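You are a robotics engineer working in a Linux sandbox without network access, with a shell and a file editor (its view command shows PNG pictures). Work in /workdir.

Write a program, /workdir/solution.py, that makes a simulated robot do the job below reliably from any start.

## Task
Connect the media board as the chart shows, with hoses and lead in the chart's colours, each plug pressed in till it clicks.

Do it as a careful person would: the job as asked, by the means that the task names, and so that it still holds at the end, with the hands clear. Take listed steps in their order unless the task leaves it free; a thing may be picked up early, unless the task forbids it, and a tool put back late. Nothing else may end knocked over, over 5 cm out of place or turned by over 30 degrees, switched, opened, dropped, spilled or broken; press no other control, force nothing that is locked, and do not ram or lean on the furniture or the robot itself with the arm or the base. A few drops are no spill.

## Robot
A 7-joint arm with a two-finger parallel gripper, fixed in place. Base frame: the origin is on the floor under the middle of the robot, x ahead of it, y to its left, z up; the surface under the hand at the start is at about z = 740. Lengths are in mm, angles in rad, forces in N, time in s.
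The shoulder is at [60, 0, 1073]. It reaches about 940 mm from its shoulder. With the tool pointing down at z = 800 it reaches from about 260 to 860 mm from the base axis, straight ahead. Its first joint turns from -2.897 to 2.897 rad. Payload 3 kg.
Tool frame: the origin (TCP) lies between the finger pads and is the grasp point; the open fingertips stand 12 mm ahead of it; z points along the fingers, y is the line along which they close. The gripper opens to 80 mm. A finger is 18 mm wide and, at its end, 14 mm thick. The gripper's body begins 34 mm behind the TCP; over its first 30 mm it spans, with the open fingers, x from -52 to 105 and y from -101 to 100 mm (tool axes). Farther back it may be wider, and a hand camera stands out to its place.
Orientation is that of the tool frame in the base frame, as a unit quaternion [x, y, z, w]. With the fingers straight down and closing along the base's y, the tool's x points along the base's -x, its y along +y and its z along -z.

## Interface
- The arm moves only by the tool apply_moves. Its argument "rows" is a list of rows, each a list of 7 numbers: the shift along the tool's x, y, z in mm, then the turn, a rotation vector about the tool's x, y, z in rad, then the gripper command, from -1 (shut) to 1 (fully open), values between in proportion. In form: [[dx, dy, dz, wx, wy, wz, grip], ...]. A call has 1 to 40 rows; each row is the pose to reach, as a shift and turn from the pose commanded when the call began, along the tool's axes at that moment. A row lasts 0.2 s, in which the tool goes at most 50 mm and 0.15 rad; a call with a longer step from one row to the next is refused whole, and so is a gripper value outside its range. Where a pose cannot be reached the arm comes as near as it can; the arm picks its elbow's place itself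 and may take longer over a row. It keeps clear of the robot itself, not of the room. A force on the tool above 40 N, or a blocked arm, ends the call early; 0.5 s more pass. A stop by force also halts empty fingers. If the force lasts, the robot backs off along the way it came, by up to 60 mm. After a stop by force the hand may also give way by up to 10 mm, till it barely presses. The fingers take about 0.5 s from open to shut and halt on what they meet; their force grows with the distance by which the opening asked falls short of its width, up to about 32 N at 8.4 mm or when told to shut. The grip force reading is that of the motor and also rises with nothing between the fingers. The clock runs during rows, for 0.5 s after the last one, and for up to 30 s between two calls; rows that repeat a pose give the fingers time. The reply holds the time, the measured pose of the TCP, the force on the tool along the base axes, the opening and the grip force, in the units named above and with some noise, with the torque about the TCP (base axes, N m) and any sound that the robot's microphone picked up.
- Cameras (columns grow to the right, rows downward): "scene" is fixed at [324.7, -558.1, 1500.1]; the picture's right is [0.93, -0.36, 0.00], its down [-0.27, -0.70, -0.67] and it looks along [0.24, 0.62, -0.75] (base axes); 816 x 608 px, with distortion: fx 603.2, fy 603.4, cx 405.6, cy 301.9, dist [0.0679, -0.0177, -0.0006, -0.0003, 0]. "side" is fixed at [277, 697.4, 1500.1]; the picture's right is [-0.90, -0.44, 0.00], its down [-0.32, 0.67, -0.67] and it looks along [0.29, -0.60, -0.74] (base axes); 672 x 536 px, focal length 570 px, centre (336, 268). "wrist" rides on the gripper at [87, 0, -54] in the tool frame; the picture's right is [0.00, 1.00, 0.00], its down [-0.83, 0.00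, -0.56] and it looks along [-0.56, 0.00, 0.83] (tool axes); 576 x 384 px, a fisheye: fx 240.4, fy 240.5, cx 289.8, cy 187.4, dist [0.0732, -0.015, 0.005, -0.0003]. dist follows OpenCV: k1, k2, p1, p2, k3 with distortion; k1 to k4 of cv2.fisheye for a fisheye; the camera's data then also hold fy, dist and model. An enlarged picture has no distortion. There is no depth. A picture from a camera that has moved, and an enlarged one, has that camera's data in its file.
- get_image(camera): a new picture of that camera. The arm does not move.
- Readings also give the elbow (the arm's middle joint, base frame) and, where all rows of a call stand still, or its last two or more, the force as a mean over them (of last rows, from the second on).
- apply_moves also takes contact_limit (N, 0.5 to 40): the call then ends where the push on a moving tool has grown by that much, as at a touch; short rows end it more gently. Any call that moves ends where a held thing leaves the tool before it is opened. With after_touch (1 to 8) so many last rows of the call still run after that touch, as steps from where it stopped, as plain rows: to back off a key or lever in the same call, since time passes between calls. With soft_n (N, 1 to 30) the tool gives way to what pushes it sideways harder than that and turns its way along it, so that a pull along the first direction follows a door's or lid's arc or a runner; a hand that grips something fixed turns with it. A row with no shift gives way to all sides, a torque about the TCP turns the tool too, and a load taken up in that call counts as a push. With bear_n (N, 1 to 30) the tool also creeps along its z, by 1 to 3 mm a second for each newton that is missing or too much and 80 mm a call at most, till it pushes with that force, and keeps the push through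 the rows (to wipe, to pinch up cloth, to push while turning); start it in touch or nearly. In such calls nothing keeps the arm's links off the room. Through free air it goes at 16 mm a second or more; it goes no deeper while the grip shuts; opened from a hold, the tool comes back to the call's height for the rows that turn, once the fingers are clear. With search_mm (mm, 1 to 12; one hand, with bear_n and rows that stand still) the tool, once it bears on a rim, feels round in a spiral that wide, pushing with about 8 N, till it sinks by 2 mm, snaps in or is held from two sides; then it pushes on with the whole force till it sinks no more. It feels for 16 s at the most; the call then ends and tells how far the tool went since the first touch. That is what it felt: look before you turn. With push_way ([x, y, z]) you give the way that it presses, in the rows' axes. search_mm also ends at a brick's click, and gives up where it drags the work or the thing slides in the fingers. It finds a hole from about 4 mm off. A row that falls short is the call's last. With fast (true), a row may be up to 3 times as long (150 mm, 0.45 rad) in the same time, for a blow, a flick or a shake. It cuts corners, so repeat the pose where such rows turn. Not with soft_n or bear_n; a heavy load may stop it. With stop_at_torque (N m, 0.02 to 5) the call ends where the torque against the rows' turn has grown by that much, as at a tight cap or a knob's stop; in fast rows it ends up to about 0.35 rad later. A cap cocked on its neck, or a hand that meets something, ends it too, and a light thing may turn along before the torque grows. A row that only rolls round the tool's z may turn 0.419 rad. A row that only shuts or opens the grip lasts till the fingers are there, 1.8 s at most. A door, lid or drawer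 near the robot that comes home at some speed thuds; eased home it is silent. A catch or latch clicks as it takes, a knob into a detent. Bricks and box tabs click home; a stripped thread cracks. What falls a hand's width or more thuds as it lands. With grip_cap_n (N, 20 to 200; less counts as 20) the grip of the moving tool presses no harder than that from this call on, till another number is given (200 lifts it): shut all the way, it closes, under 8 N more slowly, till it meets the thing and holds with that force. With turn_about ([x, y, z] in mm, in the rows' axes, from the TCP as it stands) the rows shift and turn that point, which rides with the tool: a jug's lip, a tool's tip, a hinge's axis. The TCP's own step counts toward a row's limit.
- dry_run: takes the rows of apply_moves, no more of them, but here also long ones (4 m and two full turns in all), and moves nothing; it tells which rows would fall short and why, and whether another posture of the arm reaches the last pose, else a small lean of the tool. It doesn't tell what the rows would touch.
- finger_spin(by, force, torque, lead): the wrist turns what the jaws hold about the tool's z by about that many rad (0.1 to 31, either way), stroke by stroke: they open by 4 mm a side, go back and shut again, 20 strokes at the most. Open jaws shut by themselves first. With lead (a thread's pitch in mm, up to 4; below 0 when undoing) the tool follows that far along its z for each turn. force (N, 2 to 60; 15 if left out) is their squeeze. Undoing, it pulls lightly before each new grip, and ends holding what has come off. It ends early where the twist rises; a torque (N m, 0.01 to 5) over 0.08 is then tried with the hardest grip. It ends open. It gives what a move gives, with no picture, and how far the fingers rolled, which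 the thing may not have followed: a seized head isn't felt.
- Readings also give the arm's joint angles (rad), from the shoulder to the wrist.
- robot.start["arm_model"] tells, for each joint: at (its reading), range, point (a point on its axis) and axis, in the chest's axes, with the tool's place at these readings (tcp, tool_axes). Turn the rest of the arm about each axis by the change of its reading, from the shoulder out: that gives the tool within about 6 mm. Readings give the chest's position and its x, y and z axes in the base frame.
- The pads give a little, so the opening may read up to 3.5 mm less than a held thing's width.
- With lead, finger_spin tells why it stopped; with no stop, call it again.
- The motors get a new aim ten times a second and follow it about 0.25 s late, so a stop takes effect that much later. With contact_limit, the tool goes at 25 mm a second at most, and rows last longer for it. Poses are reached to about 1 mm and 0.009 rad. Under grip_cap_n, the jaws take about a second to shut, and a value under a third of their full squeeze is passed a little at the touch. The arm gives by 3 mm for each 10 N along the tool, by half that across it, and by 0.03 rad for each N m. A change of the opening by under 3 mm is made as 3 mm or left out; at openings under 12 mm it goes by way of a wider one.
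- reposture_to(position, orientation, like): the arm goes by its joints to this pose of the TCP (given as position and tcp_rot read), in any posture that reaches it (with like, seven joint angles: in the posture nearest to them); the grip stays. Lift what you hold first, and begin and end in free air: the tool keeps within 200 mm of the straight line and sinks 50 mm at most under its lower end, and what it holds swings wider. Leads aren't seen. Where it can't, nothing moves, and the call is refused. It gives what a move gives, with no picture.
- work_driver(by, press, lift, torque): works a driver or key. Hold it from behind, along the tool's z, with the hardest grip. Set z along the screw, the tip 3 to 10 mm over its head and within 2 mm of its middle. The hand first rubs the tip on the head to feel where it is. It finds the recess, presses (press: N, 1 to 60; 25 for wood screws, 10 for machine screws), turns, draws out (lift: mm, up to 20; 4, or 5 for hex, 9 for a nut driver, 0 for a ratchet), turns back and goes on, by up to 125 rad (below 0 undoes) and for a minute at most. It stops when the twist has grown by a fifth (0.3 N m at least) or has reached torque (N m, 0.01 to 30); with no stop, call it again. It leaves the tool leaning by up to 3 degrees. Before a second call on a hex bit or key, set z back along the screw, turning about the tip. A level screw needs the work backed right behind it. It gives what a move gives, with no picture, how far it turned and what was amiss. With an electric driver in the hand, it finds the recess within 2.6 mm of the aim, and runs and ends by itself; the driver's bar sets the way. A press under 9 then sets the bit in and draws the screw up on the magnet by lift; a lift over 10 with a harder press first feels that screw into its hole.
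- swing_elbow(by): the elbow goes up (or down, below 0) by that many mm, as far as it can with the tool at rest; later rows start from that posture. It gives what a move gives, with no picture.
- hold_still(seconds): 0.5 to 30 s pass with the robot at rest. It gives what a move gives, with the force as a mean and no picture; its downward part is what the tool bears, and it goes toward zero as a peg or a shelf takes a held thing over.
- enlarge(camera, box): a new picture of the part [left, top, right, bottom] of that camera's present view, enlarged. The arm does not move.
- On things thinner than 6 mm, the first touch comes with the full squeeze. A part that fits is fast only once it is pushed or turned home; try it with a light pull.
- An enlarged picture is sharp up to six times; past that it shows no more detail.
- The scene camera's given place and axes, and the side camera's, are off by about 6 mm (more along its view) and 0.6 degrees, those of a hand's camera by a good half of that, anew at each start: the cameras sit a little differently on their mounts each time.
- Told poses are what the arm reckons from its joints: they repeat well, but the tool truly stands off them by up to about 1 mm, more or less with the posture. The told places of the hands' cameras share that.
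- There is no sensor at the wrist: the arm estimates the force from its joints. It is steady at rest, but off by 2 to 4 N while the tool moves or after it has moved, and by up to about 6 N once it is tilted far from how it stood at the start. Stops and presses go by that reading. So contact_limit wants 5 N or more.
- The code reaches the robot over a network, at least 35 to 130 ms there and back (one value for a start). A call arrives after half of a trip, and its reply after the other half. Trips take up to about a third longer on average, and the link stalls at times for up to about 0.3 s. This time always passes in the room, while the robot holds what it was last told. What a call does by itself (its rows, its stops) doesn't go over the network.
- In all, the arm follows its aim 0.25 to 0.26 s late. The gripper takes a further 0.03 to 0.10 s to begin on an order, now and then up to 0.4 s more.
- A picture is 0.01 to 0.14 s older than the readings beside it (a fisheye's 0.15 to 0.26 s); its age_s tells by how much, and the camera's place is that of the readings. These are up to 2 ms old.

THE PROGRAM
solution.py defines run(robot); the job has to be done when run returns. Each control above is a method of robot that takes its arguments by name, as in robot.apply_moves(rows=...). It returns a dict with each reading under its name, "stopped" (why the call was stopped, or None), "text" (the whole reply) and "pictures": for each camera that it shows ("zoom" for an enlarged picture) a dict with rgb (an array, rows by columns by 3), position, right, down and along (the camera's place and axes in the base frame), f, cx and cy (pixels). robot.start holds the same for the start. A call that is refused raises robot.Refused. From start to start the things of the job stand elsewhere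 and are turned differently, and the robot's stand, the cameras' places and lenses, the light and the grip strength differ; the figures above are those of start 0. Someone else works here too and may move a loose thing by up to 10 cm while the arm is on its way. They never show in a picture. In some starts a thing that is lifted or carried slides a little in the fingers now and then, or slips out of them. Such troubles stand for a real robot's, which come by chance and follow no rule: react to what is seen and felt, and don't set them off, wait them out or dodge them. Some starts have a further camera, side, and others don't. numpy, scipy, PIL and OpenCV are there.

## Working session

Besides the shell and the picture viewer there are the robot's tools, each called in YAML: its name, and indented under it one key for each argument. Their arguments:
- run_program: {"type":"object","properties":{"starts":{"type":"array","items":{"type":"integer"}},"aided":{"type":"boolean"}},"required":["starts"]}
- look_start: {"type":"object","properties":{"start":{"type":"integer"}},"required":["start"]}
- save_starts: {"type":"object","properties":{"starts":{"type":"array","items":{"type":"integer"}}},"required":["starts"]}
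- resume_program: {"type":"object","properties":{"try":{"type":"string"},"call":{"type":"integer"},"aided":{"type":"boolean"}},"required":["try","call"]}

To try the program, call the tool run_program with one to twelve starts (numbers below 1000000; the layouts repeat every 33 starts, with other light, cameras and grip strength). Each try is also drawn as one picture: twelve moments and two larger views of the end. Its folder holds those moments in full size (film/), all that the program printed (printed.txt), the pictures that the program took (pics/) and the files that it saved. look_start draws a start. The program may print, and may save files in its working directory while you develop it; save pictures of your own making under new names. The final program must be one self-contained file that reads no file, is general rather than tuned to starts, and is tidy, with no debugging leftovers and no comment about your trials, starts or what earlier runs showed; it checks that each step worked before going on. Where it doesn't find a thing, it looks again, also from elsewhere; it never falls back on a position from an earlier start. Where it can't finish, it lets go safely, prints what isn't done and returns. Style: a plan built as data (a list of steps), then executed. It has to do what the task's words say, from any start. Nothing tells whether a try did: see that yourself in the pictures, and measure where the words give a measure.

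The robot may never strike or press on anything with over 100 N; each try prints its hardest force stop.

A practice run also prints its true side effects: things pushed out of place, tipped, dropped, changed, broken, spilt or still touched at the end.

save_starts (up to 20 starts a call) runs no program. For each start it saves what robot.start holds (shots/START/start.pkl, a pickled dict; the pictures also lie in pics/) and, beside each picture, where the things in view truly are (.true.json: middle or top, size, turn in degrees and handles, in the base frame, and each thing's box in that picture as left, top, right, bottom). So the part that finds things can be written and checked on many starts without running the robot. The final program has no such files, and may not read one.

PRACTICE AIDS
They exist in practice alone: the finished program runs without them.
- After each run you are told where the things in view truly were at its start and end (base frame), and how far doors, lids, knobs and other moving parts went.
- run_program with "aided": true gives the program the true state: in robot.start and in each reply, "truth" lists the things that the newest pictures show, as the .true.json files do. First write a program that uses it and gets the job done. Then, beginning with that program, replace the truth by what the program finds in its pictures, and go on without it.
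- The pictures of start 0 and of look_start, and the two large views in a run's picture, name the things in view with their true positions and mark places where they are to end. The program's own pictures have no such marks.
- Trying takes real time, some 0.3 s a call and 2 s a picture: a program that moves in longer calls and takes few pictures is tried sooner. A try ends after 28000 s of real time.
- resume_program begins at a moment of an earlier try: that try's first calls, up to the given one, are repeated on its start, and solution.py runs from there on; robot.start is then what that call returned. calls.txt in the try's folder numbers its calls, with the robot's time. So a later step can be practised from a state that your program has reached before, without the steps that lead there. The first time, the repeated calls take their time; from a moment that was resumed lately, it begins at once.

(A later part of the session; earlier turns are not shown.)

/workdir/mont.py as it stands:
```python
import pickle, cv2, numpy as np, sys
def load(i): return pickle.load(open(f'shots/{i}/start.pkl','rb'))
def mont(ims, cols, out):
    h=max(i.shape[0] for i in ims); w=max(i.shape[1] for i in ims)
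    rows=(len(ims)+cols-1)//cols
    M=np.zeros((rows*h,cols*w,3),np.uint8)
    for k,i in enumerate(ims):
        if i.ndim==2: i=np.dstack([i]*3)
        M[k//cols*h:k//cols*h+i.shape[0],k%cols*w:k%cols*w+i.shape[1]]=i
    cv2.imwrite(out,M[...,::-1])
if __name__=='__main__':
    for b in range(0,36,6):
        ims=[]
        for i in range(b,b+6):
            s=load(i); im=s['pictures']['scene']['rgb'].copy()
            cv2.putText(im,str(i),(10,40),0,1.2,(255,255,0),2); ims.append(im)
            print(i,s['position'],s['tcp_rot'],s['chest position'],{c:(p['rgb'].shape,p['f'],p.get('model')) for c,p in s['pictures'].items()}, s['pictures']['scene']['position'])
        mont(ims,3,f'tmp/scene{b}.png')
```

run_program:
  starts: [0]
  aided: true

```text
start 0: the program crashed; ended at 77 s after 46 calls; force stops 0; side effects: mb black6 b is still touched; picture: runs/009_start0/film.png
truly, at the start (base frame, mm): blue hose middle [487.0, -148.0, 744.0]; blue hose plug middle [492.0, 1.0, 747.0], turned 177.0 degrees; blue hose plug middle [482.0, -298.0, 747.0], turned 176.0 degrees; blue hose middle [633.0, 284.0, 744.0]; blue hose plug middle [637.0, 433.0, 747.0], turned 177.0 degrees; blue hose plug middle [629.0, 134.0, 747.0], turned 177.0 degrees; red hose middle [484.0, 300.0, 744.0]; red hose plug middle [497.0, 449.0, 747.0], turned 177.0 degrees; red hose plug middle [472.0, 151.0, 747.0], turned 176.0 degrees; red hose middle [576.0, -144.0, 744.0]; red hose plug middle [581.0, 6.0, 747.0], turned -180.0 degrees; red hose plug middle [571.0, -293.0, 747.0], turned 179.0 degrees; yellow hose middle [547.0, 308.0, 744.0]; yellow hose plug middle [567.0, 456.0, 747.0], turned 173.0 degrees; yellow hose plug middle [527.0, 160.0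, 747.0], turned 172.0 degrees; yellow hose middle [534.0, -55.0, 744.0]
truly, at the end (base frame, mm): blue hose middle [744.0, 212.0, 819.0]; blue hose plug middle [798.0, 138.0, 803.0], turned 53.0 degrees; blue hose plug middle [632.0, 271.0, 756.0], turned 164.0 degrees; blue hose middle [626.0, 284.0, 744.0]; blue hose plug middle [637.0, 433.0, 747.0], turned 168.0 degrees; blue hose plug middle [629.0, 135.0, 747.0], turned 178.0 degrees; red hose middle [484.0, 300.0, 744.0]; red hose plug middle [497.0, 449.0, 747.0], turned 177.0 degrees; red hose plug middle [472.0, 151.0, 747.0], turned 176.0 degrees; red hose middle [576.0, -144.0, 744.0]; red hose plug middle [581.0, 6.0, 747.0], turned -180.0 degrees; red hose plug middle [571.0, -293.0, 747.0], turned 179.0 degrees; yellow hose middle [547.0, 308.0, 744.0]; yellow hose plug middle [567.0, 456.0, 747.0], turned 173.0 degrees; yellow hose plug middle [527.0, 160.0, 747.0], turned 172.0 degrees; yellow hose middle [534.0, -55.0, 744.0]
.0, 211.0, 834.0], None, None, 866.0), ([798.0, 138.0, 803.0], 53.0, 0, None), ([651.0, 266.0, 759.0], -172.0, 44, None)]
7 [ 0.2 -0.5 -7. ] [1.0, -0.7, 1.0] 0.0
16 [  0.2  -0.2 -16. ] [-0.4, 1.0, 0.8] 0.0
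20 [  0.1  -0.4 -19.8] [0.2, 1.0, 1.6] 0.0
23 [  0.2  -0.6 -20. ] [-2.3, -0.1, 7.1] 0.0
26 [  0.1  -0.6 -20. ] [-3.2, -0.6, 11.6] 0.0
follow [ 560.9   -0.  1000. ] 60.9 [-0.485, -0.056, 0.483, 2.323, 0.031, 0.871, -0.026]
d5 60.9 [ 560.9   -0.  1000. ] [([744.0, 212.0, 819.0], None, None, 853.0), ([798.0, 138.0, 803.0], 53.0, 1, None), ([632.0, 271.0, 756.0], 164.0, 58, None)]
follow [ 674.2 -272.6  875.6] 64.8 [-0.496, 0.588, 0.222, 1.861, -1.347, 0.85, -0.997]
Traceback (most recent call last):
  File "solution.py", line 134, in run
    first([LEAD[0],LEAD[1],747.5],LEAD[2],'s_alarm',130,40,'e')
    ~~~~~^^^^^^^^^^^^^^^^^^^^^^^^^^^^^^^^^^^^^^^^^^^^^^^^^^^^^^
  File "solution.py", line 120, in first
    follow(a,[hand(c1,psi0,45)]+[hand(c1+(c2-c1)*t,psi0-360+(psi-psi0+360)*t,45) for t in (.33,.66,1)],hold=8); show(tag+'0')
    ~~~~~~^^^^^^^^^^^^^^^^^^^^^^^^^^^^^^^^^^^^^^^^^^^^^^^^^^^^^^^^^^^^^^^^^^^^^^^^^^^^^^^^^^^^^^^^^^^^^^^^^^^^
  File "solution.py", line 107, in follow
    if rep['stopped'] or 'out of reach' in rep['text']: raise Exception(rep['text']+str(rep.keys()))
                                                        ^^^^^^^^^^^^^^^^^^^^^^^^^^^^^^^^^^^^^^^^^^^^
Exception: time: 76.6
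position: [661.4, 43.9, 1010.3]
tcp_rot: [0.792, 0.611, 0.007, -0.005]
contact_force: [-0.2, 1.3, -1.8]
wrist_torque: [-0.03, -0.2, -0.02]
finger_gap: 13.9
grip_force: 31.7
joint angles: [-1.009, 1.648, 1.929, 1.834, -1.545, 1.922, -3.639]
elbow: [293.9, -227.2, 1077.0]
out of reach, approached as far as the arm can: row 9 (row 9: joint 7 at its end (1 is at the shoulder); short by 7.0 mm and 0.087 rad)
joints allow a turn about the tool's z of: [5.76, 0.0]
chest position: [-0.1, 0.0, 1073.0]
chest axes: [[1.0, -0.0001, 0.0], [0.0001, 1.0, 0.0], [0.0, 0.0, 1.0]]dict_keys(['stopped', 'text', 'time', 'position', 'tcp_rot', 'contact_force', 'wrist_torque', 'finger_gap', 'grip_force', 'joint angles', 'elbow', 'out of reach, approached as far as the arm can', "joints allow a turn about the tool's z of", 'chest position', 'chest axes', 'truth', 'pictures'])
```

```bash
cd /workdir && ls && cat cam.py base.py kin.py
```

```text
ba.pkl
ba.py
base.py
cam.py
exp1.py
kin.py
m.py
mont.py
pics
runs
shots
solution.py
start0
t1.py
t2.py
tmp
import numpy as np, cv2
def project(p, X):
    X=np.asarray(X,float); d=X-np.asarray(p['position'])
    x=d@np.asarray(p['right']); y=d@np.asarray(p['down']); z=d@np.asarray(p['along'])
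    fy=p.get('fy',p['f']); m=p.get('model')
    if m=='fisheye':
        r=np.hypot(x,y)+1e-9; t=np.arctan2(r,z); k=p['dist']; t2=t*t
        s=t*(1+t2*(k[0]+t2*(k[1]+t2*(k[2]+t2*k[3]))))/r
        a,b=x*s,y*s
    else:
        z=np.maximum(z,1e-3); a,b=x/z,y/z
        if m=='radial':
            k1,k2,p1,p2,k3=p['dist']; r2=np.minimum(a*a+b*b,2.0); s=1+r2*(k1+r2*(k2+r2*k3))
            a,b=a*s+2*p1*a*b+p2*(r2+2*a*a), b*s+p1*(r2+2*b*b)+2*p2*a*b
    return np.stack([a*p['f']+p['cx'],b*fy+p['cy']],-1)
def plan_view(p,x0,x1,y0,y1,z,res=1.0):
    # rows: x decreasing downwards, cols: y decreasing to the right
    xs=np.arange(x1,x0,-res); ys=np.arange(y1,y0,-res)
    X=np.stack([*np.meshgrid(xs,ys,indexing='ij'),np.full((len(xs),len(ys)),z)],-1)
    uv=project(p,X).astype(np.float32)
    return cv2.remap(p['rgb'],uv[...,0],uv[...,1],cv2.INTER_LINEAR)
def ray(p,uv):
    uv=np.asarray(uv,float)
    a=(uv[...,0]-p['cx'])/p['f']; b=(uv[...,1]-p['cy'])/p.get('fy',p['f'])
    d=a[...,None]*np.asarray(p['right'])+b[...,None]*np.asarray(p['down'])+np.asarray(p['along'])
    return d/np.linalg.norm(d,axis=-1,keepdims=True)
def tri(obs):
    A=np.zeros((3,3)); b=np.zeros(3)
    for p,uv in obs:
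        d=ray(p,uv); M=np.eye(3)-np.outer(d,d); A+=M; b+=M@p['position']
    return np.linalg.solve(A,b)
def onz(p,uv,z):
    d=ray(p,uv); return p['position']+d*((z-p['position'][2])/d[...,2])[...,None]
import numpy as np, cv2, pickle, time
from scipy.spatial.transform import Rotation as Rot
def unit(v):
    v=np.asarray(v,float); return v/np.linalg.norm(v)
DOWN=np.diag([-1.,1.,-1.])
def frame(z,x):
    z=unit(z); y=unit(np.cross(z,x)); return np.column_stack([np.cross(y,z),y,z])
def rz(d): return Rot.from_euler('z',d,degrees=True).as_matrix()
def ry(d): return Rot.from_euler('y',d,degrees=True).as_matrix()
def rx(d): return Rot.from_euler('x',d,degrees=True).as_matrix()
np.set_printoptions(suppress=True)
class Arm:
    verbose=True
    def __init__(s,robot):
        s.r=robot; s.take(robot.start); s.p=s.pm.copy(); s.R=s.Rm.copy(); s.g=robot.start['finger_gap']/40-1; s.n=0
        if robot.start['grip_force']>5: s.g=-1
    def take(s,rep):
        s.last=rep; s.pm=np.array(rep['position']); s.Rm=Rot.from_quat(rep['tcp_rot']).as_matrix()
    def go(s,p=None,R=None,g=None,step=40,turn=0.13,hold=0,**kw):
        p=s.p if p is None else np.asarray(p,float); R=s.R if R is None else R
        if g is not None: s.g=g
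        d=s.R.T@(p-s.p); w=Rot.from_matrix(s.R.T@R).as_rotvec()
        n=int(max(1,np.ceil(np.linalg.norm(d)/step),np.ceil(np.linalg.norm(w)/turn)))
        rows=[[*(d*k/n),*(w*k/n),s.g] for k in range(1,n+1)]
        rows+=[rows[-1]]*hold
        rep=s.r.apply_moves(rows=[[float(v) for v in r] for r in rows],**kw); s.take(rep)
        s.p,s.R=p.copy(),R.copy()
        err=s.pm-p; ae=np.degrees(Rot.from_matrix(R.T@s.Rm).magnitude())
        extra=[l for l in rep['text'].split(chr(10)) if not l.startswith(('time','posit','tcp_rot','contact_f','wrist_t','finger_g','grip_f','joint','elbow','chest','mean f'))]
        if s.verbose or extra: print('go',p.round(1),'err',err.round(1),round(ae,2),'t',rep['time'],'F',rep['contact_force'],'gap',rep['finger_gap'],extra)
        if rep['stopped']: s.p,s.R=s.pm.copy(),s.Rm.copy()
        return rep
    def pic(s,cam,box=None,name=None):
        rep=s.r.get_image(camera=cam) if box is None else s.r.enlarge(camera=cam,box=[int(b) for b in box])
        p=list(rep['pictures'].values())[0]
        name=name or 'p%02d'%s.n; s.n+=1
        pickle.dump(dict(p,tcp=s.pm,R=s.Rm,truth=rep.get('truth')),open(name+'.pkl','wb'))
        cv2.imwrite(name+'.png',p['rgb'][...,::-1])
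        s.truth=rep.get('truth'); s.rep=rep
        return p
SOCK={'s_cold':(53,178),'s_warm':(12,178),'s_alarm':(-23,178),'s_gas':(-58,178),'f_in':(53,48),'f_out':(53,-48),'sig':(0,75),'w_out':(0,22),'w_in':(0,-72),'g_in':(-53,48),'g_out':(-53,-48),'t_cold':(53,-178),'t_gas':(0,-178),'t_warm':(-53,-178)}
def sock(k): return np.array([745+SOCK[k][0],90.4+SOCK[k][1],794.])
UP=np.array([0,0,1.])
def grasp_R(a,n,al=45):
    # a: plug axis, n: across it, away from the hand
    c,s=np.cos(np.radians(al)),np.sin(np.radians(al))
    return frame(c*a+s*n,s*a-c*n)
def both(a,robot,P,half,name,cams=('scene','side')):
    for cam in cams:
        c=project(CAMS[cam],P); h=half*CAMS[cam]['f']/np.linalg.norm(P-CAMS[cam]['position']); H,W=CAMS[cam]['rgb'].shape[:2]
        a.pic(cam,[max(0,c[0]-h),max(0,c[1]-h*.75),min(W,c[0]+h),min(H,c[1]+h*.75)],name+'_'+cam)
CAMS=pickle.load(open('/workdir/shots/0/start.pkl','rb'))['pictures']

def plug_frame(psi,th,phi=0):
    M=rz(psi+180)@ry(th)@rx(phi); return M[:,0],-M[:,2]
def hand(c,psi,th,phi=0,al=45):
    ax,n=plug_frame(psi,th,phi); return np.asarray(c)-5*ax-8*n,grasp_R(ax,n,al)
def press(a,T):
    a.go(T+4*UP,hold=1)
    for d in (7,16,20,23,26):
        r=a.go(T-d*UP,step=3,hold=1); print(d,(a.pm-T).round(1),a.last['contact_force'],a.last['finger_gap'])
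        if 'snap' in r['text']: print(r.get('heard')); a.go(T-15*UP); return True
        if a.last['contact_force'][2]>25 or (d==7 and a.last['contact_force'][2]>7): break
def follow(a,poses,g=None,step=35,turn=0.12,hold=0):
    if g is not None: a.g=g
    pts=[]; p,R=a.p,a.R
    for p2,R2 in poses:
        w=Rot.from_matrix(R.T@R2).as_rotvec(); n=int(max(1,np.ceil(np.linalg.norm(p2-p)/step),np.ceil(np.linalg.norm(w)/turn)))
        pts+=[(p+(p2-p)*k/n,R@Rot.from_rotvec(w*k/n).as_matrix()) for k in range(1,n+1)]; p,R=p2,R2
    pts+=[pts[-1]]*hold
    for i in range(0,len(pts),24):
        ch=pts[i:i+24]
        rep=a.r.apply_moves(rows=[[float(v) for v in (*(a.R.T@(p-a.p)),*Rot.from_matrix(a.R.T@R).as_rotvec(),a.g)] for p,R in ch]); a.take(rep); a.p,a.R=ch[-1]
        if rep['stopped'] or 'out of reach' in rep['text']: raise Exception(rep['text']+str(rep.keys()))
    print('follow',a.pm,rep['time'],rep['joint angles'])
import numpy as np, pickle
from scipy.spatial.transform import Rotation as Rot
class Kin:
    def __init__(s,start):
        m=start['arm_model']; o=np.array(start['chest position'])
        s.at=np.array(m['at']); s.lo,s.hi=np.array(m['range']).T; s.pt=np.array(m['point'])+o
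        s.ax=np.array(m['axis']); s.ax/=np.linalg.norm(s.ax,axis=1)[:,None]; s.tcp=np.array(m['tcp'])+o; s.R0=Rot.from_matrix(np.array(m['tool_axes']).T).as_matrix()
    def fk(s,q):
        q=np.atleast_2d(q); n=len(q); R=np.tile(np.eye(3),(n,1,1)); t=np.zeros((n,3)); P=[];A=[]
        for j in range(7):
            P.append(R@s.pt[j]+t); A.append(R@s.ax[j])
            R=R@Rot.from_rotvec(np.outer(q[:,j]-s.at[j],s.ax[j])).as_matrix(); t=P[-1]-R@s.pt[j]
        return R@s.tcp+t,R@s.R0,np.stack(P,1),np.stack(A,1)
    def ik(s,p,R,q,it=60):
        q=np.array(np.atleast_2d(q),float)
        for _ in range(it):
            x,Rq,P,A=s.fk(q); e=np.c_[(p-x)/300,Rot.from_matrix(R@Rq.transpose(0,2,1)).as_rotvec()]
            J=np.concatenate([np.cross(A,x[:,None]-P)/300,A],2).transpose(0,2,1)
            dq=(J.transpose(0,2,1)@np.linalg.solve(J@J.transpose(0,2,1)+1e-3*np.eye(6),e[...,None]))[...,0]
            dq*=np.minimum(1,.4/(abs(dq).max(1,keepdims=True)+1e-9)); q=np.clip(q+dq,s.lo,s.hi)
        return q,np.linalg.norm(e,axis=1)
```

```bash
cd /workdir && cat exp1.py ba.py; cat runs/009_start0/printed.txt; ls runs/009_start0
```

```text
def hand(c,psi,th,phi=0,al=44,back=8):
    ax,n=plug_frame(psi,th,phi); return np.asarray(c)-back*ax-8*n,grasp_R(ax,n,al)
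def run(robot):
    a=Arm(robot); t0=time.time(); a.verbose=False
    def show(n,k=0):
        a.pic('side',[40,80,460,460],n); print(n,a.last['time'],a.pm,[(t['centre'],t.get('yaw'),t.get('tilt'),t.get('top_z')) for t in a.truth[k:k+3]])
    def first(c,psi0,name,psi,h,tag):
        T,R=hand(c,psi0,0)
        follow(a,[(T+120*UP,R)],g=-0.4); a.go(T+15*UP); a.go(T,step=5,contact_limit=10); a.go(g=-1,hold=2); a.pic('wrist',[230,190,350,310],tag+'w0')
        S=sock(name); d=rz(psi)@[1,0,0]; L=S+215*d; L[2]=740
        c1=np.array(c)+130*(rz(psi0)@[1,0,0]); c1[2]=1000; c2=L-125*d+260*UP
        follow(a,[hand(c1,psi0,45)]+[hand(c1+(c2-c1)*t,psi0-360+(psi-psi0+360)*t,45) for t in (.33,.66,1)],hold=8); show(tag+'0')
        c3=L-140*d+180*UP; c4=S+45*UP
        follow(a,[hand(c3+(c4-c3)*[t,t,t*t],psi,45+45*t,(psi-h)*t) for t in np.linspace(0,1,8)],step=20); show(tag+'1')
        T,R=hand(S+25*UP,h,90); a.pic('wrist',[230,190,350,310],tag+'w1'); press(a,T)
        a.go(g=-0.4,hold=3); follow(a,[(a.p-80*R[:,2],R),(np.array([560,200,1000.]),DOWN)]); show(tag+'2')
    first([492,-.5,747.5],267,'f_in',143,53,'d')
    c=np.array(a.truth[2]['centre']); ends=np.array(a.truth[0]['corners']); e=ends[np.linalg.norm(ends-c,axis=1).argmin()]
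    psi=np.degrees(np.arctan2(*(e-c)[[1,0]])); th=abs(90-a.truth[2]['tilt']); print(psi,th)
    c=c-1.5*plug_frame(psi,th)[0]; T,R=hand(c,psi,th)
    follow(a,[(T+150*UP,R)],g=-.2); a.go(T+20*UP); a.go(T,step=5,contact_limit=10); a.go(g=-1,hold=2); a.pic('wrist',[230,190,350,310],'dw3')
    S=sock('s_cold'); c3=c+90*UP; c4=S+50*UP
    follow(a,[hand(c3+(c4-c3)*t,psi+(25-psi)*t,th+(90-th)*t) for t in np.linspace(0,1,5)]); show('d4'); a.pic('wrist',[230,190,350,310],'dw4')
    T,R=hand(S+25*UP,25,90); press(a,T)
    a.go(g=-0.4,hold=3); follow(a,[(a.p-80*R[:,2],R),(np.array([560,0,1000.]),DOWN)]); show('d5')
    first([LEAD[0],LEAD[1],747.5],LEAD[2],'s_alarm',130,40,'e')
    follow(a,[(np.array([680,250,1000.]),DOWN)]); a.pic('wrist',[160,20,420,280],'e3')
    print('wall',time.time()-t0)
LEAD=(673.6,-281,97)
import pickle; from cam import *; from base import *
from scipy.optimize import least_squares
from mont import mont
P=[pickle.load(open(f'runs/004_start0/b{k:02d}.pkl','rb')) for k in range(12)]
S={'s_cold':(797,273),'s_warm':(757,273),'s_alarm':(723,273),'s_gas':(689,273),'f_in':(797,138),'f_out':(797,41),'sig':(744,165),'w_out':(744,112),'w_in':(744,15),'g_in':(691,138),'g_out':(691,41),'t_cold':(797,-90),'t_gas':(744,-90),'t_warm':(691,-90)}
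S={k:np.array([*v,789.]) for k,v in S.items()}
def patch(p,c,h,res):
    g=np.arange(-h,h+res/2,res); X=np.stack([*np.meshgrid(g,g,indexing='ij'),np.zeros((len(g),len(g)))],-1)+c
    uv=project(p,X).astype(np.float32); return cv2.remap(p['rgb'],uv[...,0],uv[...,1],cv2.INTER_LINEAR,borderMode=cv2.BORDER_REPLICATE),g
def ring(im,res,radii):
    g=cv2.GaussianBlur(im.astype(np.float32).mean(2),(0,0),1)
    G=cv2.Sobel(g,cv2.CV_32F,0,1)+1j*cv2.Sobel(g,cv2.CV_32F,1,0); G2=G*G/(abs(G)**2+30**2)
    n=int(max(radii)/res+4); k=np.arange(-n,n+1)*res; Z=k[:,None]+1j*k[None]; r=abs(Z)+1e-9
    K=0
    for R in radii:
        w=np.exp(-.5*((r-R)/.3)**2); K=K+w/w.sum()*(Z/r)**2
    return cv2.filter2D(G2.real.astype(np.float32),-1,K.real)+cv2.filter2D(G2.imag.astype(np.float32),-1,K.imag)
obs=[];ims=[]
for i,p in enumerate(P):
    for k,c in S.items():
        uv=project(p,c)
        if uv.min()<30 or uv.max()>545: continue
        im,g=patch(p,c,20,.2); sc=ring(im,.2,[3.3 if k in('sig','s_alarm') else 4.3,8.7])
        a,b=np.unravel_index(sc.argmax(),sc.shape)
        X=c+[g[a],g[b],0]
        if sc.max()>0.7: obs.append((i,k,project(p,X))); ims.append(patch(p,X,12,.15)[0])
mont(ims,12,'tmp/a.png')
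names=list(S)
def fix(p,x):
    q=dict(p); R=np.column_stack([p['right'],p['down'],p['along']]); q['position']=p['position']+R@x[:3]
    R=R@Rot.from_rotvec(x[3:6]/100).as_matrix(); q['right'],q['down'],q['along']=R.T; return q
def res(x):
    Q=[fix(p,x) for p in P]; X=x[6:].reshape(-1,3)
    return np.concatenate([project(Q[i],X[names.index(k)])-uv for i,k,uv in obs]+[x[:3]/4,x[3:6]/.6])
r=least_squares(res,np.r_[np.zeros(6),np.ravel(list(S.values()))],loss='soft_l1')
print(r.x[:6],len(obs),np.sqrt(np.mean(r.fun**2)),abs(r.fun).max())
print(np.sqrt(np.diag(np.linalg.inv(r.jac.T@r.jac)))[:9])
X=r.x[6:].reshape(-1,3)
for k,x in zip(names,X): print(k,x.round(2),sum(o[1]==k for o in obs))
for i in range(12): print(i,np.round([r.fun[2*j:2*j+2] for j,o in enumerate(obs) if o[0]==i],1).tolist())
pickle.dump((r.x[:6],dict(zip(names,X)),obs),open('ba.pkl','wb'))
follow [491.4  -8.8 875.5] 3.7 [-0.113, 0.176, -0.155, 2.468, 1.005, 1.023, 0.574]
follow [ 726.5  192.3 1011.4] 20.4 [0.169, 0.497, 0.141, 1.531, -0.093, 1.11, -2.162]
d0 20.4 [ 726.5  192.3 1011.4] [([647.0, 252.0, 959.0], None, None, 1028.0), ([728.0, 191.0, 999.0], 142.0, 45, None), ([605.0, 282.0, 826.0], 143.0, 9, None)]
follow [793.6 131.  847.4] 26.9 [-0.213, 0.815, 0.436, 1.67, 0.96, 0.33, -1.775]
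d1 26.9 [793.6 131.  847.4] [([741.0, 203.0, 858.0], None, None, 900.0), ([798.0, 137.0, 837.0], 53.0, 1, None), ([658.0, 254.0, 761.0], -163.0, 32, None)]
7 [-0.1  0.5 -4.4] [0.4, 1.4, 3.4] 13.9
16 [ 0.2  0.3 -9.1] [-0.6, 2.8, 11.1] 13.9
20 [  0.    0.3 -10.5] [-1.8, 2.6, 16.0] 13.9
go [793.2 132.  804. ] err [ 0.1 -0.   8.5] 0.68 t 33.2 F [-2.3, 1.9, 14.7] gap 13.9 ['heard: snap']
23 [  0.1  -0.  -14.5] [-2.3, 1.9, 14.7] 13.9
snap
follow [559.3 199.5 999.8] 38.8 [0.517, 0.054, -0.136, 2.196, 0.002, 0.894, 0.386]
d2 38.8 [559.3 199.5 999.8] [([744.0, 208.0, 840.0], None, None, 874.0), ([798.0, 138.0, 803.0], 53.0, 0, None), ([654.0, 269.0, 760.0], -160.0, 39, None)]
-22.61986494804043 51
follow [654.3 268.7 922.9] 40.3 [0.576, 0.457, -0.152, 1.854, 0.0, 0.777, 0.838]
go [653.8 269.1 772.4] err [ 0.3  0.1 15.2] 0.21 t 43.0 F [-1.7, -0.4, -0.5] gap 31.9 ["stopped in row 4: the force on the tool changed by as much as was asked; the commanded pose now lies on the row's line, as far along as the tool got"]
follow [791.1 264.5 851.6] 48.1 [0.215, 0.867, 0.08, 1.686, -0.407, -0.176, 0.229]
d4 48.1 [791.1 264.5 851.6] [([751.0, 211.0, 834.0], None, None, 866.0), ([798.0, 138.0, 803.0], 53.0, 0, None), ([651.0, 266.0, 759.0], -172.0, 44, None)]
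7 [ 0.2 -0.5 -7. ] [1.0, -0.7, 1.0] 0.0
16 [  0.2  -0.2 -16. ] [-0.4, 1.0, 0.8] 0.0
20 [  0.1  -0.4 -19.8] [0.2, 1.0, 1.6] 0.0
23 [  0.2  -0.6 -20. ] [-2.3, -0.1, 7.1] 0.0
26 [  0.1  -0.6 -20. ] [-3.2, -0.6, 11.6] 0.0
follow [ 560.9   -0.  1000. ] 60.9 [-0.485, -0.056, 0.483, 2.323, 0.031, 0.871, -0.026]
d5 60.9 [ 560.9   -0.  1000. ] [([744.0, 212.0, 819.0], None, None, 853.0), ([798.0, 138.0, 803.0], 53.0, 1, None), ([632.0, 271.0, 756.0], 164.0, 58, None)]
follow [ 674.2 -272.6  875.6] 64.8 [-0.496, 0.588, 0.222, 1.861, -1.347, 0.85, -0.997]
Traceback (most recent call last):
  File "solution.py", line 134, in run
    first([LEAD[0],LEAD[1],747.5],LEAD[2],'s_alarm',130,40,'e')
    ~~~~~^^^^^^^^^^^^^^^^^^^^^^^^^^^^^^^^^^^^^^^^^^^^^^^^^^^^^^
  File "solution.py", line 120, in first
    follow(a,[hand(c1,psi0,45)]+[hand(c1+(c2-c1)*t,psi0-360+(psi-psi0+360)*t,45) for t in (.33,.66,1)],hold=8); show(tag+'0')
    ~~~~~~^^^^^^^^^^^^^^^^^^^^^^^^^^^^^^^^^^^^^^^^^^^^^^^^^^^^^^^^^^^^^^^^^^^^^^^^^^^^^^^^^^^^^^^^^^^^^^^^^^^^
  File "solution.py", line 107, in follow
    if rep['stopped'] or 'out of reach' in rep['text']: raise Exception(rep['text']+str(rep.keys()))
                                                        ^^^^^^^^^^^^^^^^^^^^^^^^^^^^^^^^^^^^^^^^^^^^
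Exception: time: 76.6
position: [661.4, 43.9, 1010.3]
tcp_rot: [0.792, 0.611, 0.007, -0.005]
contact_force: [-0.2, 1.3, -1.8]
wrist_torque: [-0.03, -0.2, -0.02]
finger_gap: 13.9
grip_force: 31.7
joint angles: [-1.009, 1.648, 1.929, 1.834, -1.545, 1.922, -3.639]
elbow: [293.9, -227.2, 1077.0]
out of reach, approached as far as the arm can: row 9 (row 9: joint 7 at its end (1 is at the shoulder); short by 7.0 mm and 0.087 rad)
joints allow a turn about the tool's z of: [5.76, 0.0]
chest position: [-0.1, 0.0, 1073.0]
chest axes: [[1.0, -0.0001, 0.0], [0.0001, 1.0, 0.0], [0.0, 0.0, 1.0]]dict_keys(['stopped', 'text', 'time', 'position', 'tcp_rot', 'contact_force', 'wrist_torque', 'finger_gap', 'grip_force', 'joint angles', 'elbow', 'out of reach, approached as far as the arm can', "joints allow a turn about the tool's z of", 'chest position', 'chest axes', 'truth', 'pictures'])
calls.txt
d0.pkl
d0.png
d1.pkl
d1.png
d2.pkl
d2.png
d4.pkl
d4.png
d5.pkl
d5.png
dw0.pkl
dw0.png
dw1.pkl
dw1.png
dw3.pkl
dw3.png
dw4.pkl
dw4.png
ew0.pkl
ew0.png
film
film.png
pics
printed.txt
solution.py
```

View /workdir/start0/pics/000_scene.png

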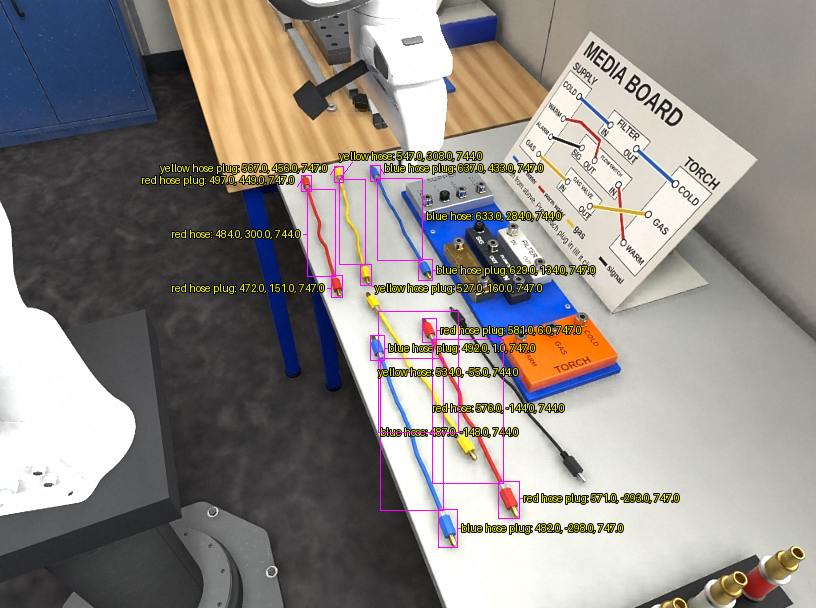

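```bash
cd /workdir && cat m.py mont.py; python3 m.py tmp/a.png 3 600 runs/009_start0/d0.png runs/009_start0/d1.png runs/009_start0/d2.png runs/009_start0/dw3.png runs/009_start0/d5.png runs/009_start0/dw0.png
```

```text
import sys, cv2
from mont import mont
# m.py out cols scale files...
out,cols,sc=sys.argv[1],int(sys.argv[2]),float(sys.argv[3])
ims=[]
for f in sys.argv[4:]:
    im=cv2.imread(f)[...,::-1]
    if sc>10: s=sc/max(im.shape[:2])
    else: s=sc
    im=cv2.resize(im,None,fx=s,fy=s,interpolation=cv2.INTER_AREA if s<1 else cv2.INTER_CUBIC)
    cv2.putText(im,f.split('/')[-1][:-4],(4,14),0,0.5,(0,255,0),1); ims.append(im)
mont(ims,cols,out)
import pickle, cv2, numpy as np, sys
def load(i): return pickle.load(open(f'shots/{i}/start.pkl','rb'))
def mont(ims, cols, out):
    h=max(i.shape[0] for i in ims); w=max(i.shape[1] for i in ims)
    rows=(len(ims)+cols-1)//cols
    M=np.zeros((rows*h,cols*w,3),np.uint8)
    for k,i in enumerate(ims):
        if i.ndim==2: i=np.dstack([i]*3)
        M[k//cols*h:k//cols*h+i.shape[0],k%cols*w:k%cols*w+i.shape[1]]=i
    cv2.imwrite(out,M[...,::-1])
if __name__=='__main__':
    for b in range(0,36,6):
        ims=[]
        for i in range(b,b+6):
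            s=load(i); im=s['pictures']['scene']['rgb'].copy()
            cv2.putText(im,str(i),(10,40),0,1.2,(255,255,0),2); ims.append(im)
            print(i,s['position'],s['tcp_rot'],s['chest position'],{c:(p['rgb'].shape,p['f'],p.get('model')) for c,p in s['pictures'].items()}, s['pictures']['scene']['position'])
        mont(ims,3,f'tmp/scene{b}.png')
```

View /workdir/tmp/a.png

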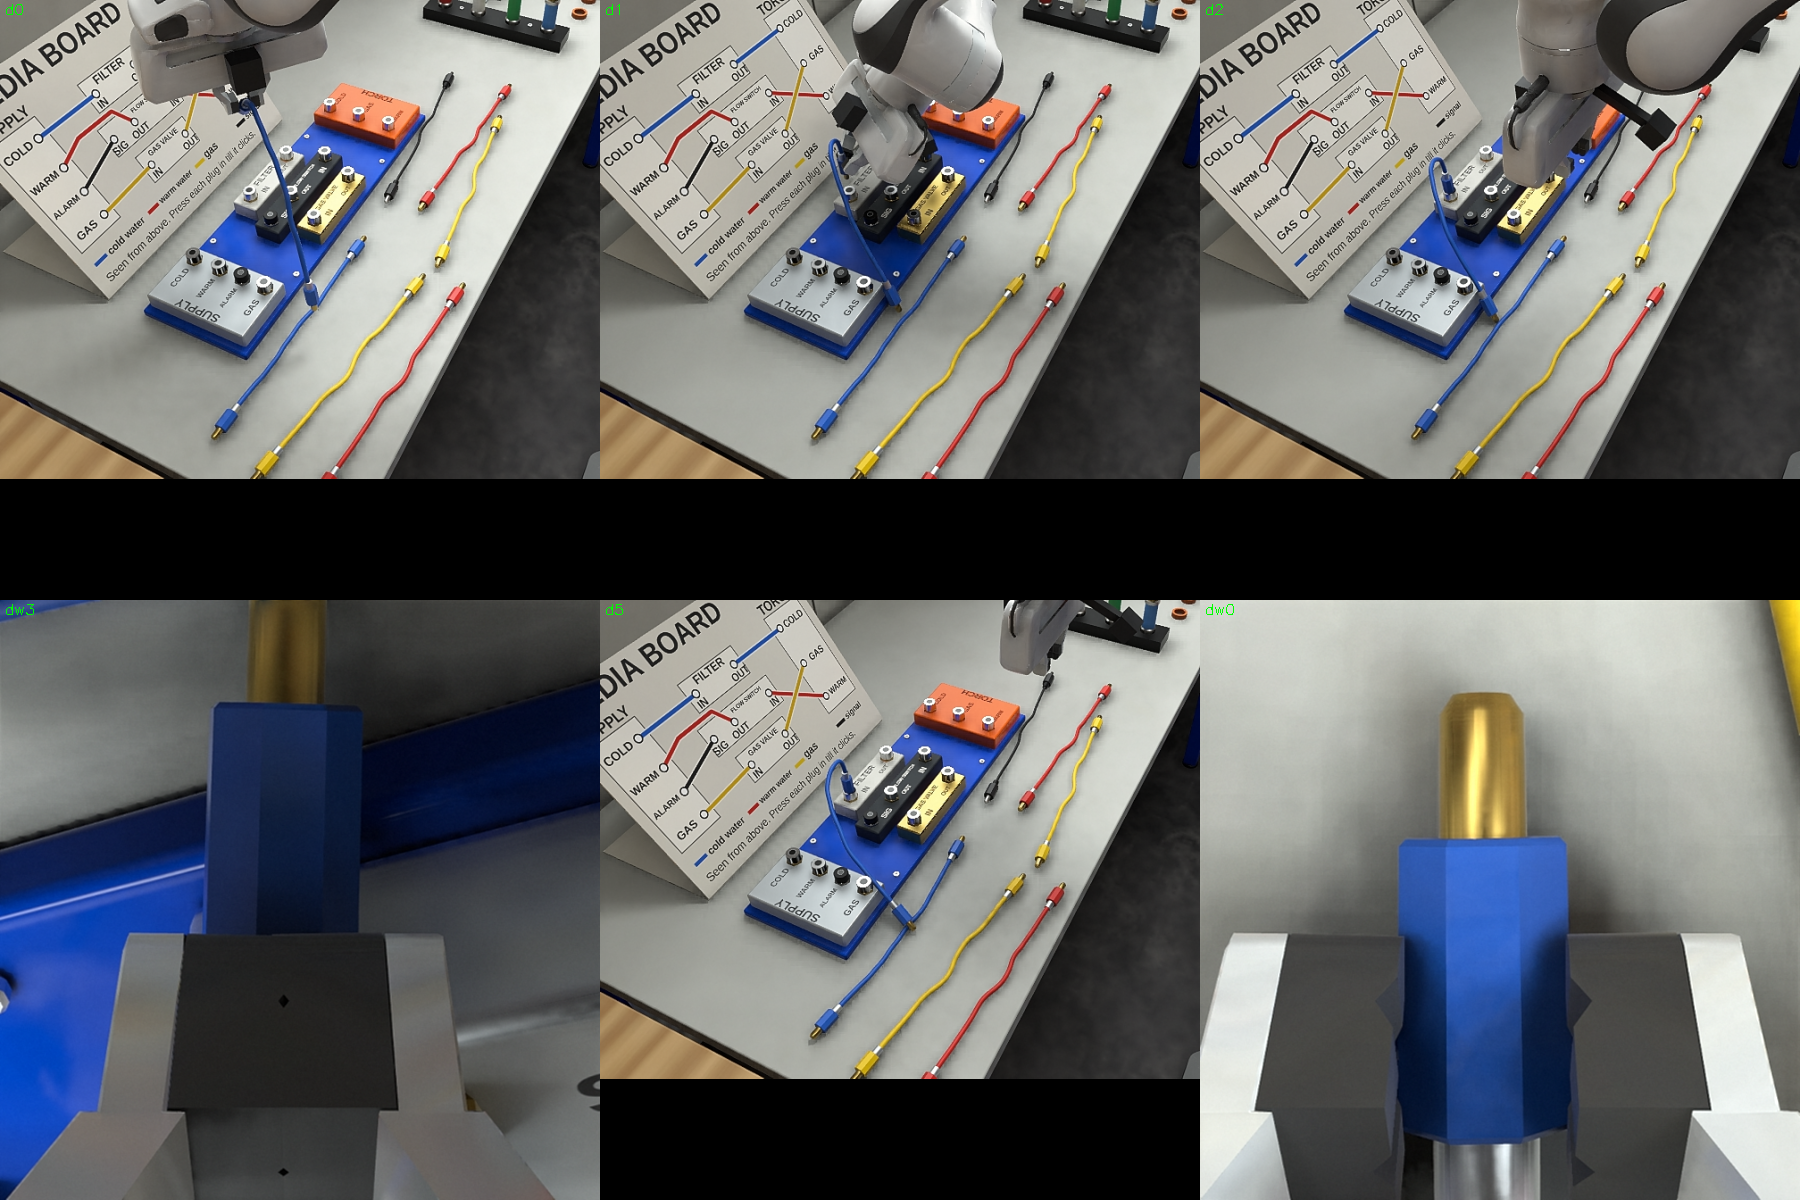

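```bash
cd /workdir && python3 -c "
from mont import *
s=load(0); print(s.keys()); print(s['arm_model']['range'])
for c,p in s['pictures'].items(): print(c,{k:(v if k!='rgb' else v.shape) for k,v in p.items()})
import glob
for f in sorted(glob.glob('runs/004_start0/*.pkl'))[:4]+['runs/009_start0/dw0.pkl']:
    p=pickle.load(open(f,'rb')); print(f,{k:(np.round(v,2).tolist() if k not in('rgb','truth') and not isinstance(v,str) else getattr(v,'shape','')) for k,v in p.items()})
import json
print(os.listdir('shots/0') if (os:=__import__('os')) else 0, os.listdir('shots/0/pics'))
"; grep -n "enlarge" runs/004_start0/calls.txt | head -3; ls runs/00[3-8]_start0/*.pkl | wc -l
```

```text
dict_keys(['stopped', 'text', 'time', 'position', 'tcp_rot', 'contact_force', 'wrist_torque', 'finger_gap', 'grip_force', 'joint angles', 'elbow', 'chest position', 'chest axes', 'pictures', 'arm_model'])
[[-2.86234, 2.86234], [-1.72788, 1.72788], [-2.86234, 2.86234], [0.10472, 3.03687], [-2.86234, 2.86234], [-0.57596, 3.12414], [-3.64774, 2.07694]]
scene {'position': array([ 324.7, -558.1, 1500.1]), 'right': array([ 0.9344, -0.3564,  0.    ]), 'down': array([-0.2658, -0.6969, -0.6661]), 'along': array([ 0.2374,  0.6224, -0.7459]), 'f': 603.2, 'cx': 405.6, 'cy': 301.9, 'fy': 603.4, 'dist': array([ 0.0679, -0.0177, -0.0006, -0.0003,  0.    ]), 'model': 'radial', 'age_s': 0.135, 'rgb': (608, 816, 3)}
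wrist {'position': array([ 448.6,   33. , 1150.7]), 'right': array([-0.0021,  1.    , -0.0011]), 'down': array([0.8277, 0.0023, 0.5612]), 'along': array([ 5.612e-01,  2.000e-04, -8.277e-01]), 'f': 240.4, 'cx': 289.8, 'cy': 187.4, 'fy': 240.5, 'dist': array([ 0.0732, -0.015 ,  0.005 , -0.0003]), 'model': 'fisheye', 'age_s': 0.193, 'rgb': (384, 576, 3)}
side {'position': array([ 277. ,  697.4, 1500.1]), 'right': array([-0.8998, -0.4363,  0.    ]), 'down': array([-0.3236,  0.6674, -0.6707]), 'along': array([ 0.2926, -0.6035, -0.7417]), 'f': 569.5, 'cx': 336.0, 'cy': 268.0, 'age_s': 0.109, 'rgb': (536, 672, 3)}
runs/004_start0/b00.pkl {'position': [606.7, 249.7, 981.0], 'right': [-0.0, 1.0, -0.0], 'down': [0.83, 0.0, 0.56], 'along': [0.56, -0.0, -0.83], 'f': 760.3, 'cx': 287.1, 'cy': 289.4, 'age_s': 0.21, 'rgb': (576, 576, 3), 'tcp': [693.0, 249.5, 926.4], 'R': [[-1.0, -0.0, 0.0], [-0.0, 1.0, 0.0], [-0.0, 0.0, -1.0]], 'truth': ''}
runs/004_start0/b01.pkl {'position': [606.7, 84.9, 981.3], 'right': [-0.0, 1.0, -0.0], 'down': [0.83, 0.0, 0.56], 'along': [0.56, 0.0, -0.83], 'f': 760.3, 'cx': 287.1, 'cy': 289.4, 'age_s': 0.2, 'rgb': (576, 576, 3), 'tcp': [692.8, 84.8, 926.7], 'R': [[-1.0, -0.0, 0.0], [-0.0, 1.0, 0.0], [-0.0, 0.0, -1.0]], 'truth': ''}
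runs/004_start0/b02.pkl {'position': [607.1, -80.2, 980.7], 'right': [-0.0, 1.0, -0.0], 'down': [0.83, 0.0, 0.56], 'along': [0.56, 0.0, -0.83], 'f': 760.3, 'cx': 287.1, 'cy': 289.4, 'age_s': 0.19, 'rgb': (576, 576, 3), 'tcp': [693.5, -80.3, 926.4], 'R': [[-1.0, -0.0, 0.0], [-0.0, 1.0, 0.0], [-0.0, 0.0, -1.0]], 'truth': ''}
runs/004_start0/b03.pkl {'position': [693.0, 188.8, 1013.5], 'right': [-0.0, 1.0, 0.0], 'down': [0.98, 0.0, 0.18], 'along': [0.18, 0.0, -0.98], 'f': 760.3, 'cx': 287.1, 'cy': 289.4, 'age_s': 0.2, 'rgb': (576, 576, 3), 'tcp': [750.4, 188.5, 928.8], 'R': [[-0.92, -0.0, -0.4], [-0.0, 1.0, 0.0], [0.4, 0.0, -0.92]], 'truth': ''}
runs/009_start0/dw0.pkl {'position': [493.3, 13.2, 855.7], 'right': [1.0, -0.05, -0.0], 'down': [-0.05, -0.98, -0.2], 'along': [0.01, 0.2, -0.98], 'f': 1053.7, 'cx': 286.8, 'cy': -11.8, 'age_s': 0.19, 'rgb': (576, 576, 3), 'tcp': [491.7, -9.2, 755.3], 'R': [[0.04, 1.0, 0.04], [0.7, -0.05, 0.72], [0.72, 0.0, -0.7]], 'truth': ''}
['start.pkl', 'pics'] ['000_wrist.true.json', '000_scene.png', '000_side.true.json', '000_wrist.json', '000_scene.json', '000_scene.true.json', '000_wrist.png', '000_side.json', '000_side.png']
2:2 2.7 s enlarge
4:4 4.8 s enlarge
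6:6 6.9 s enlarge
87
```

```bash
cd /workdir && python3 -c "
from mont import *
ims=[]
for i in [1,2,3,5,8,12,17,21,25,28,30,32]:
    im=load(i)['pictures']['wrist']['rgb'].copy(); cv2.putText(im,str(i),(10,30),0,1,(255,255,0),2); ims.append(cv2.resize(im,None,fx=.8,fy=.8,interpolation=cv2.INTER_AREA))
mont(ims,4,'tmp/a.png')"
```

```text
(no output)
```

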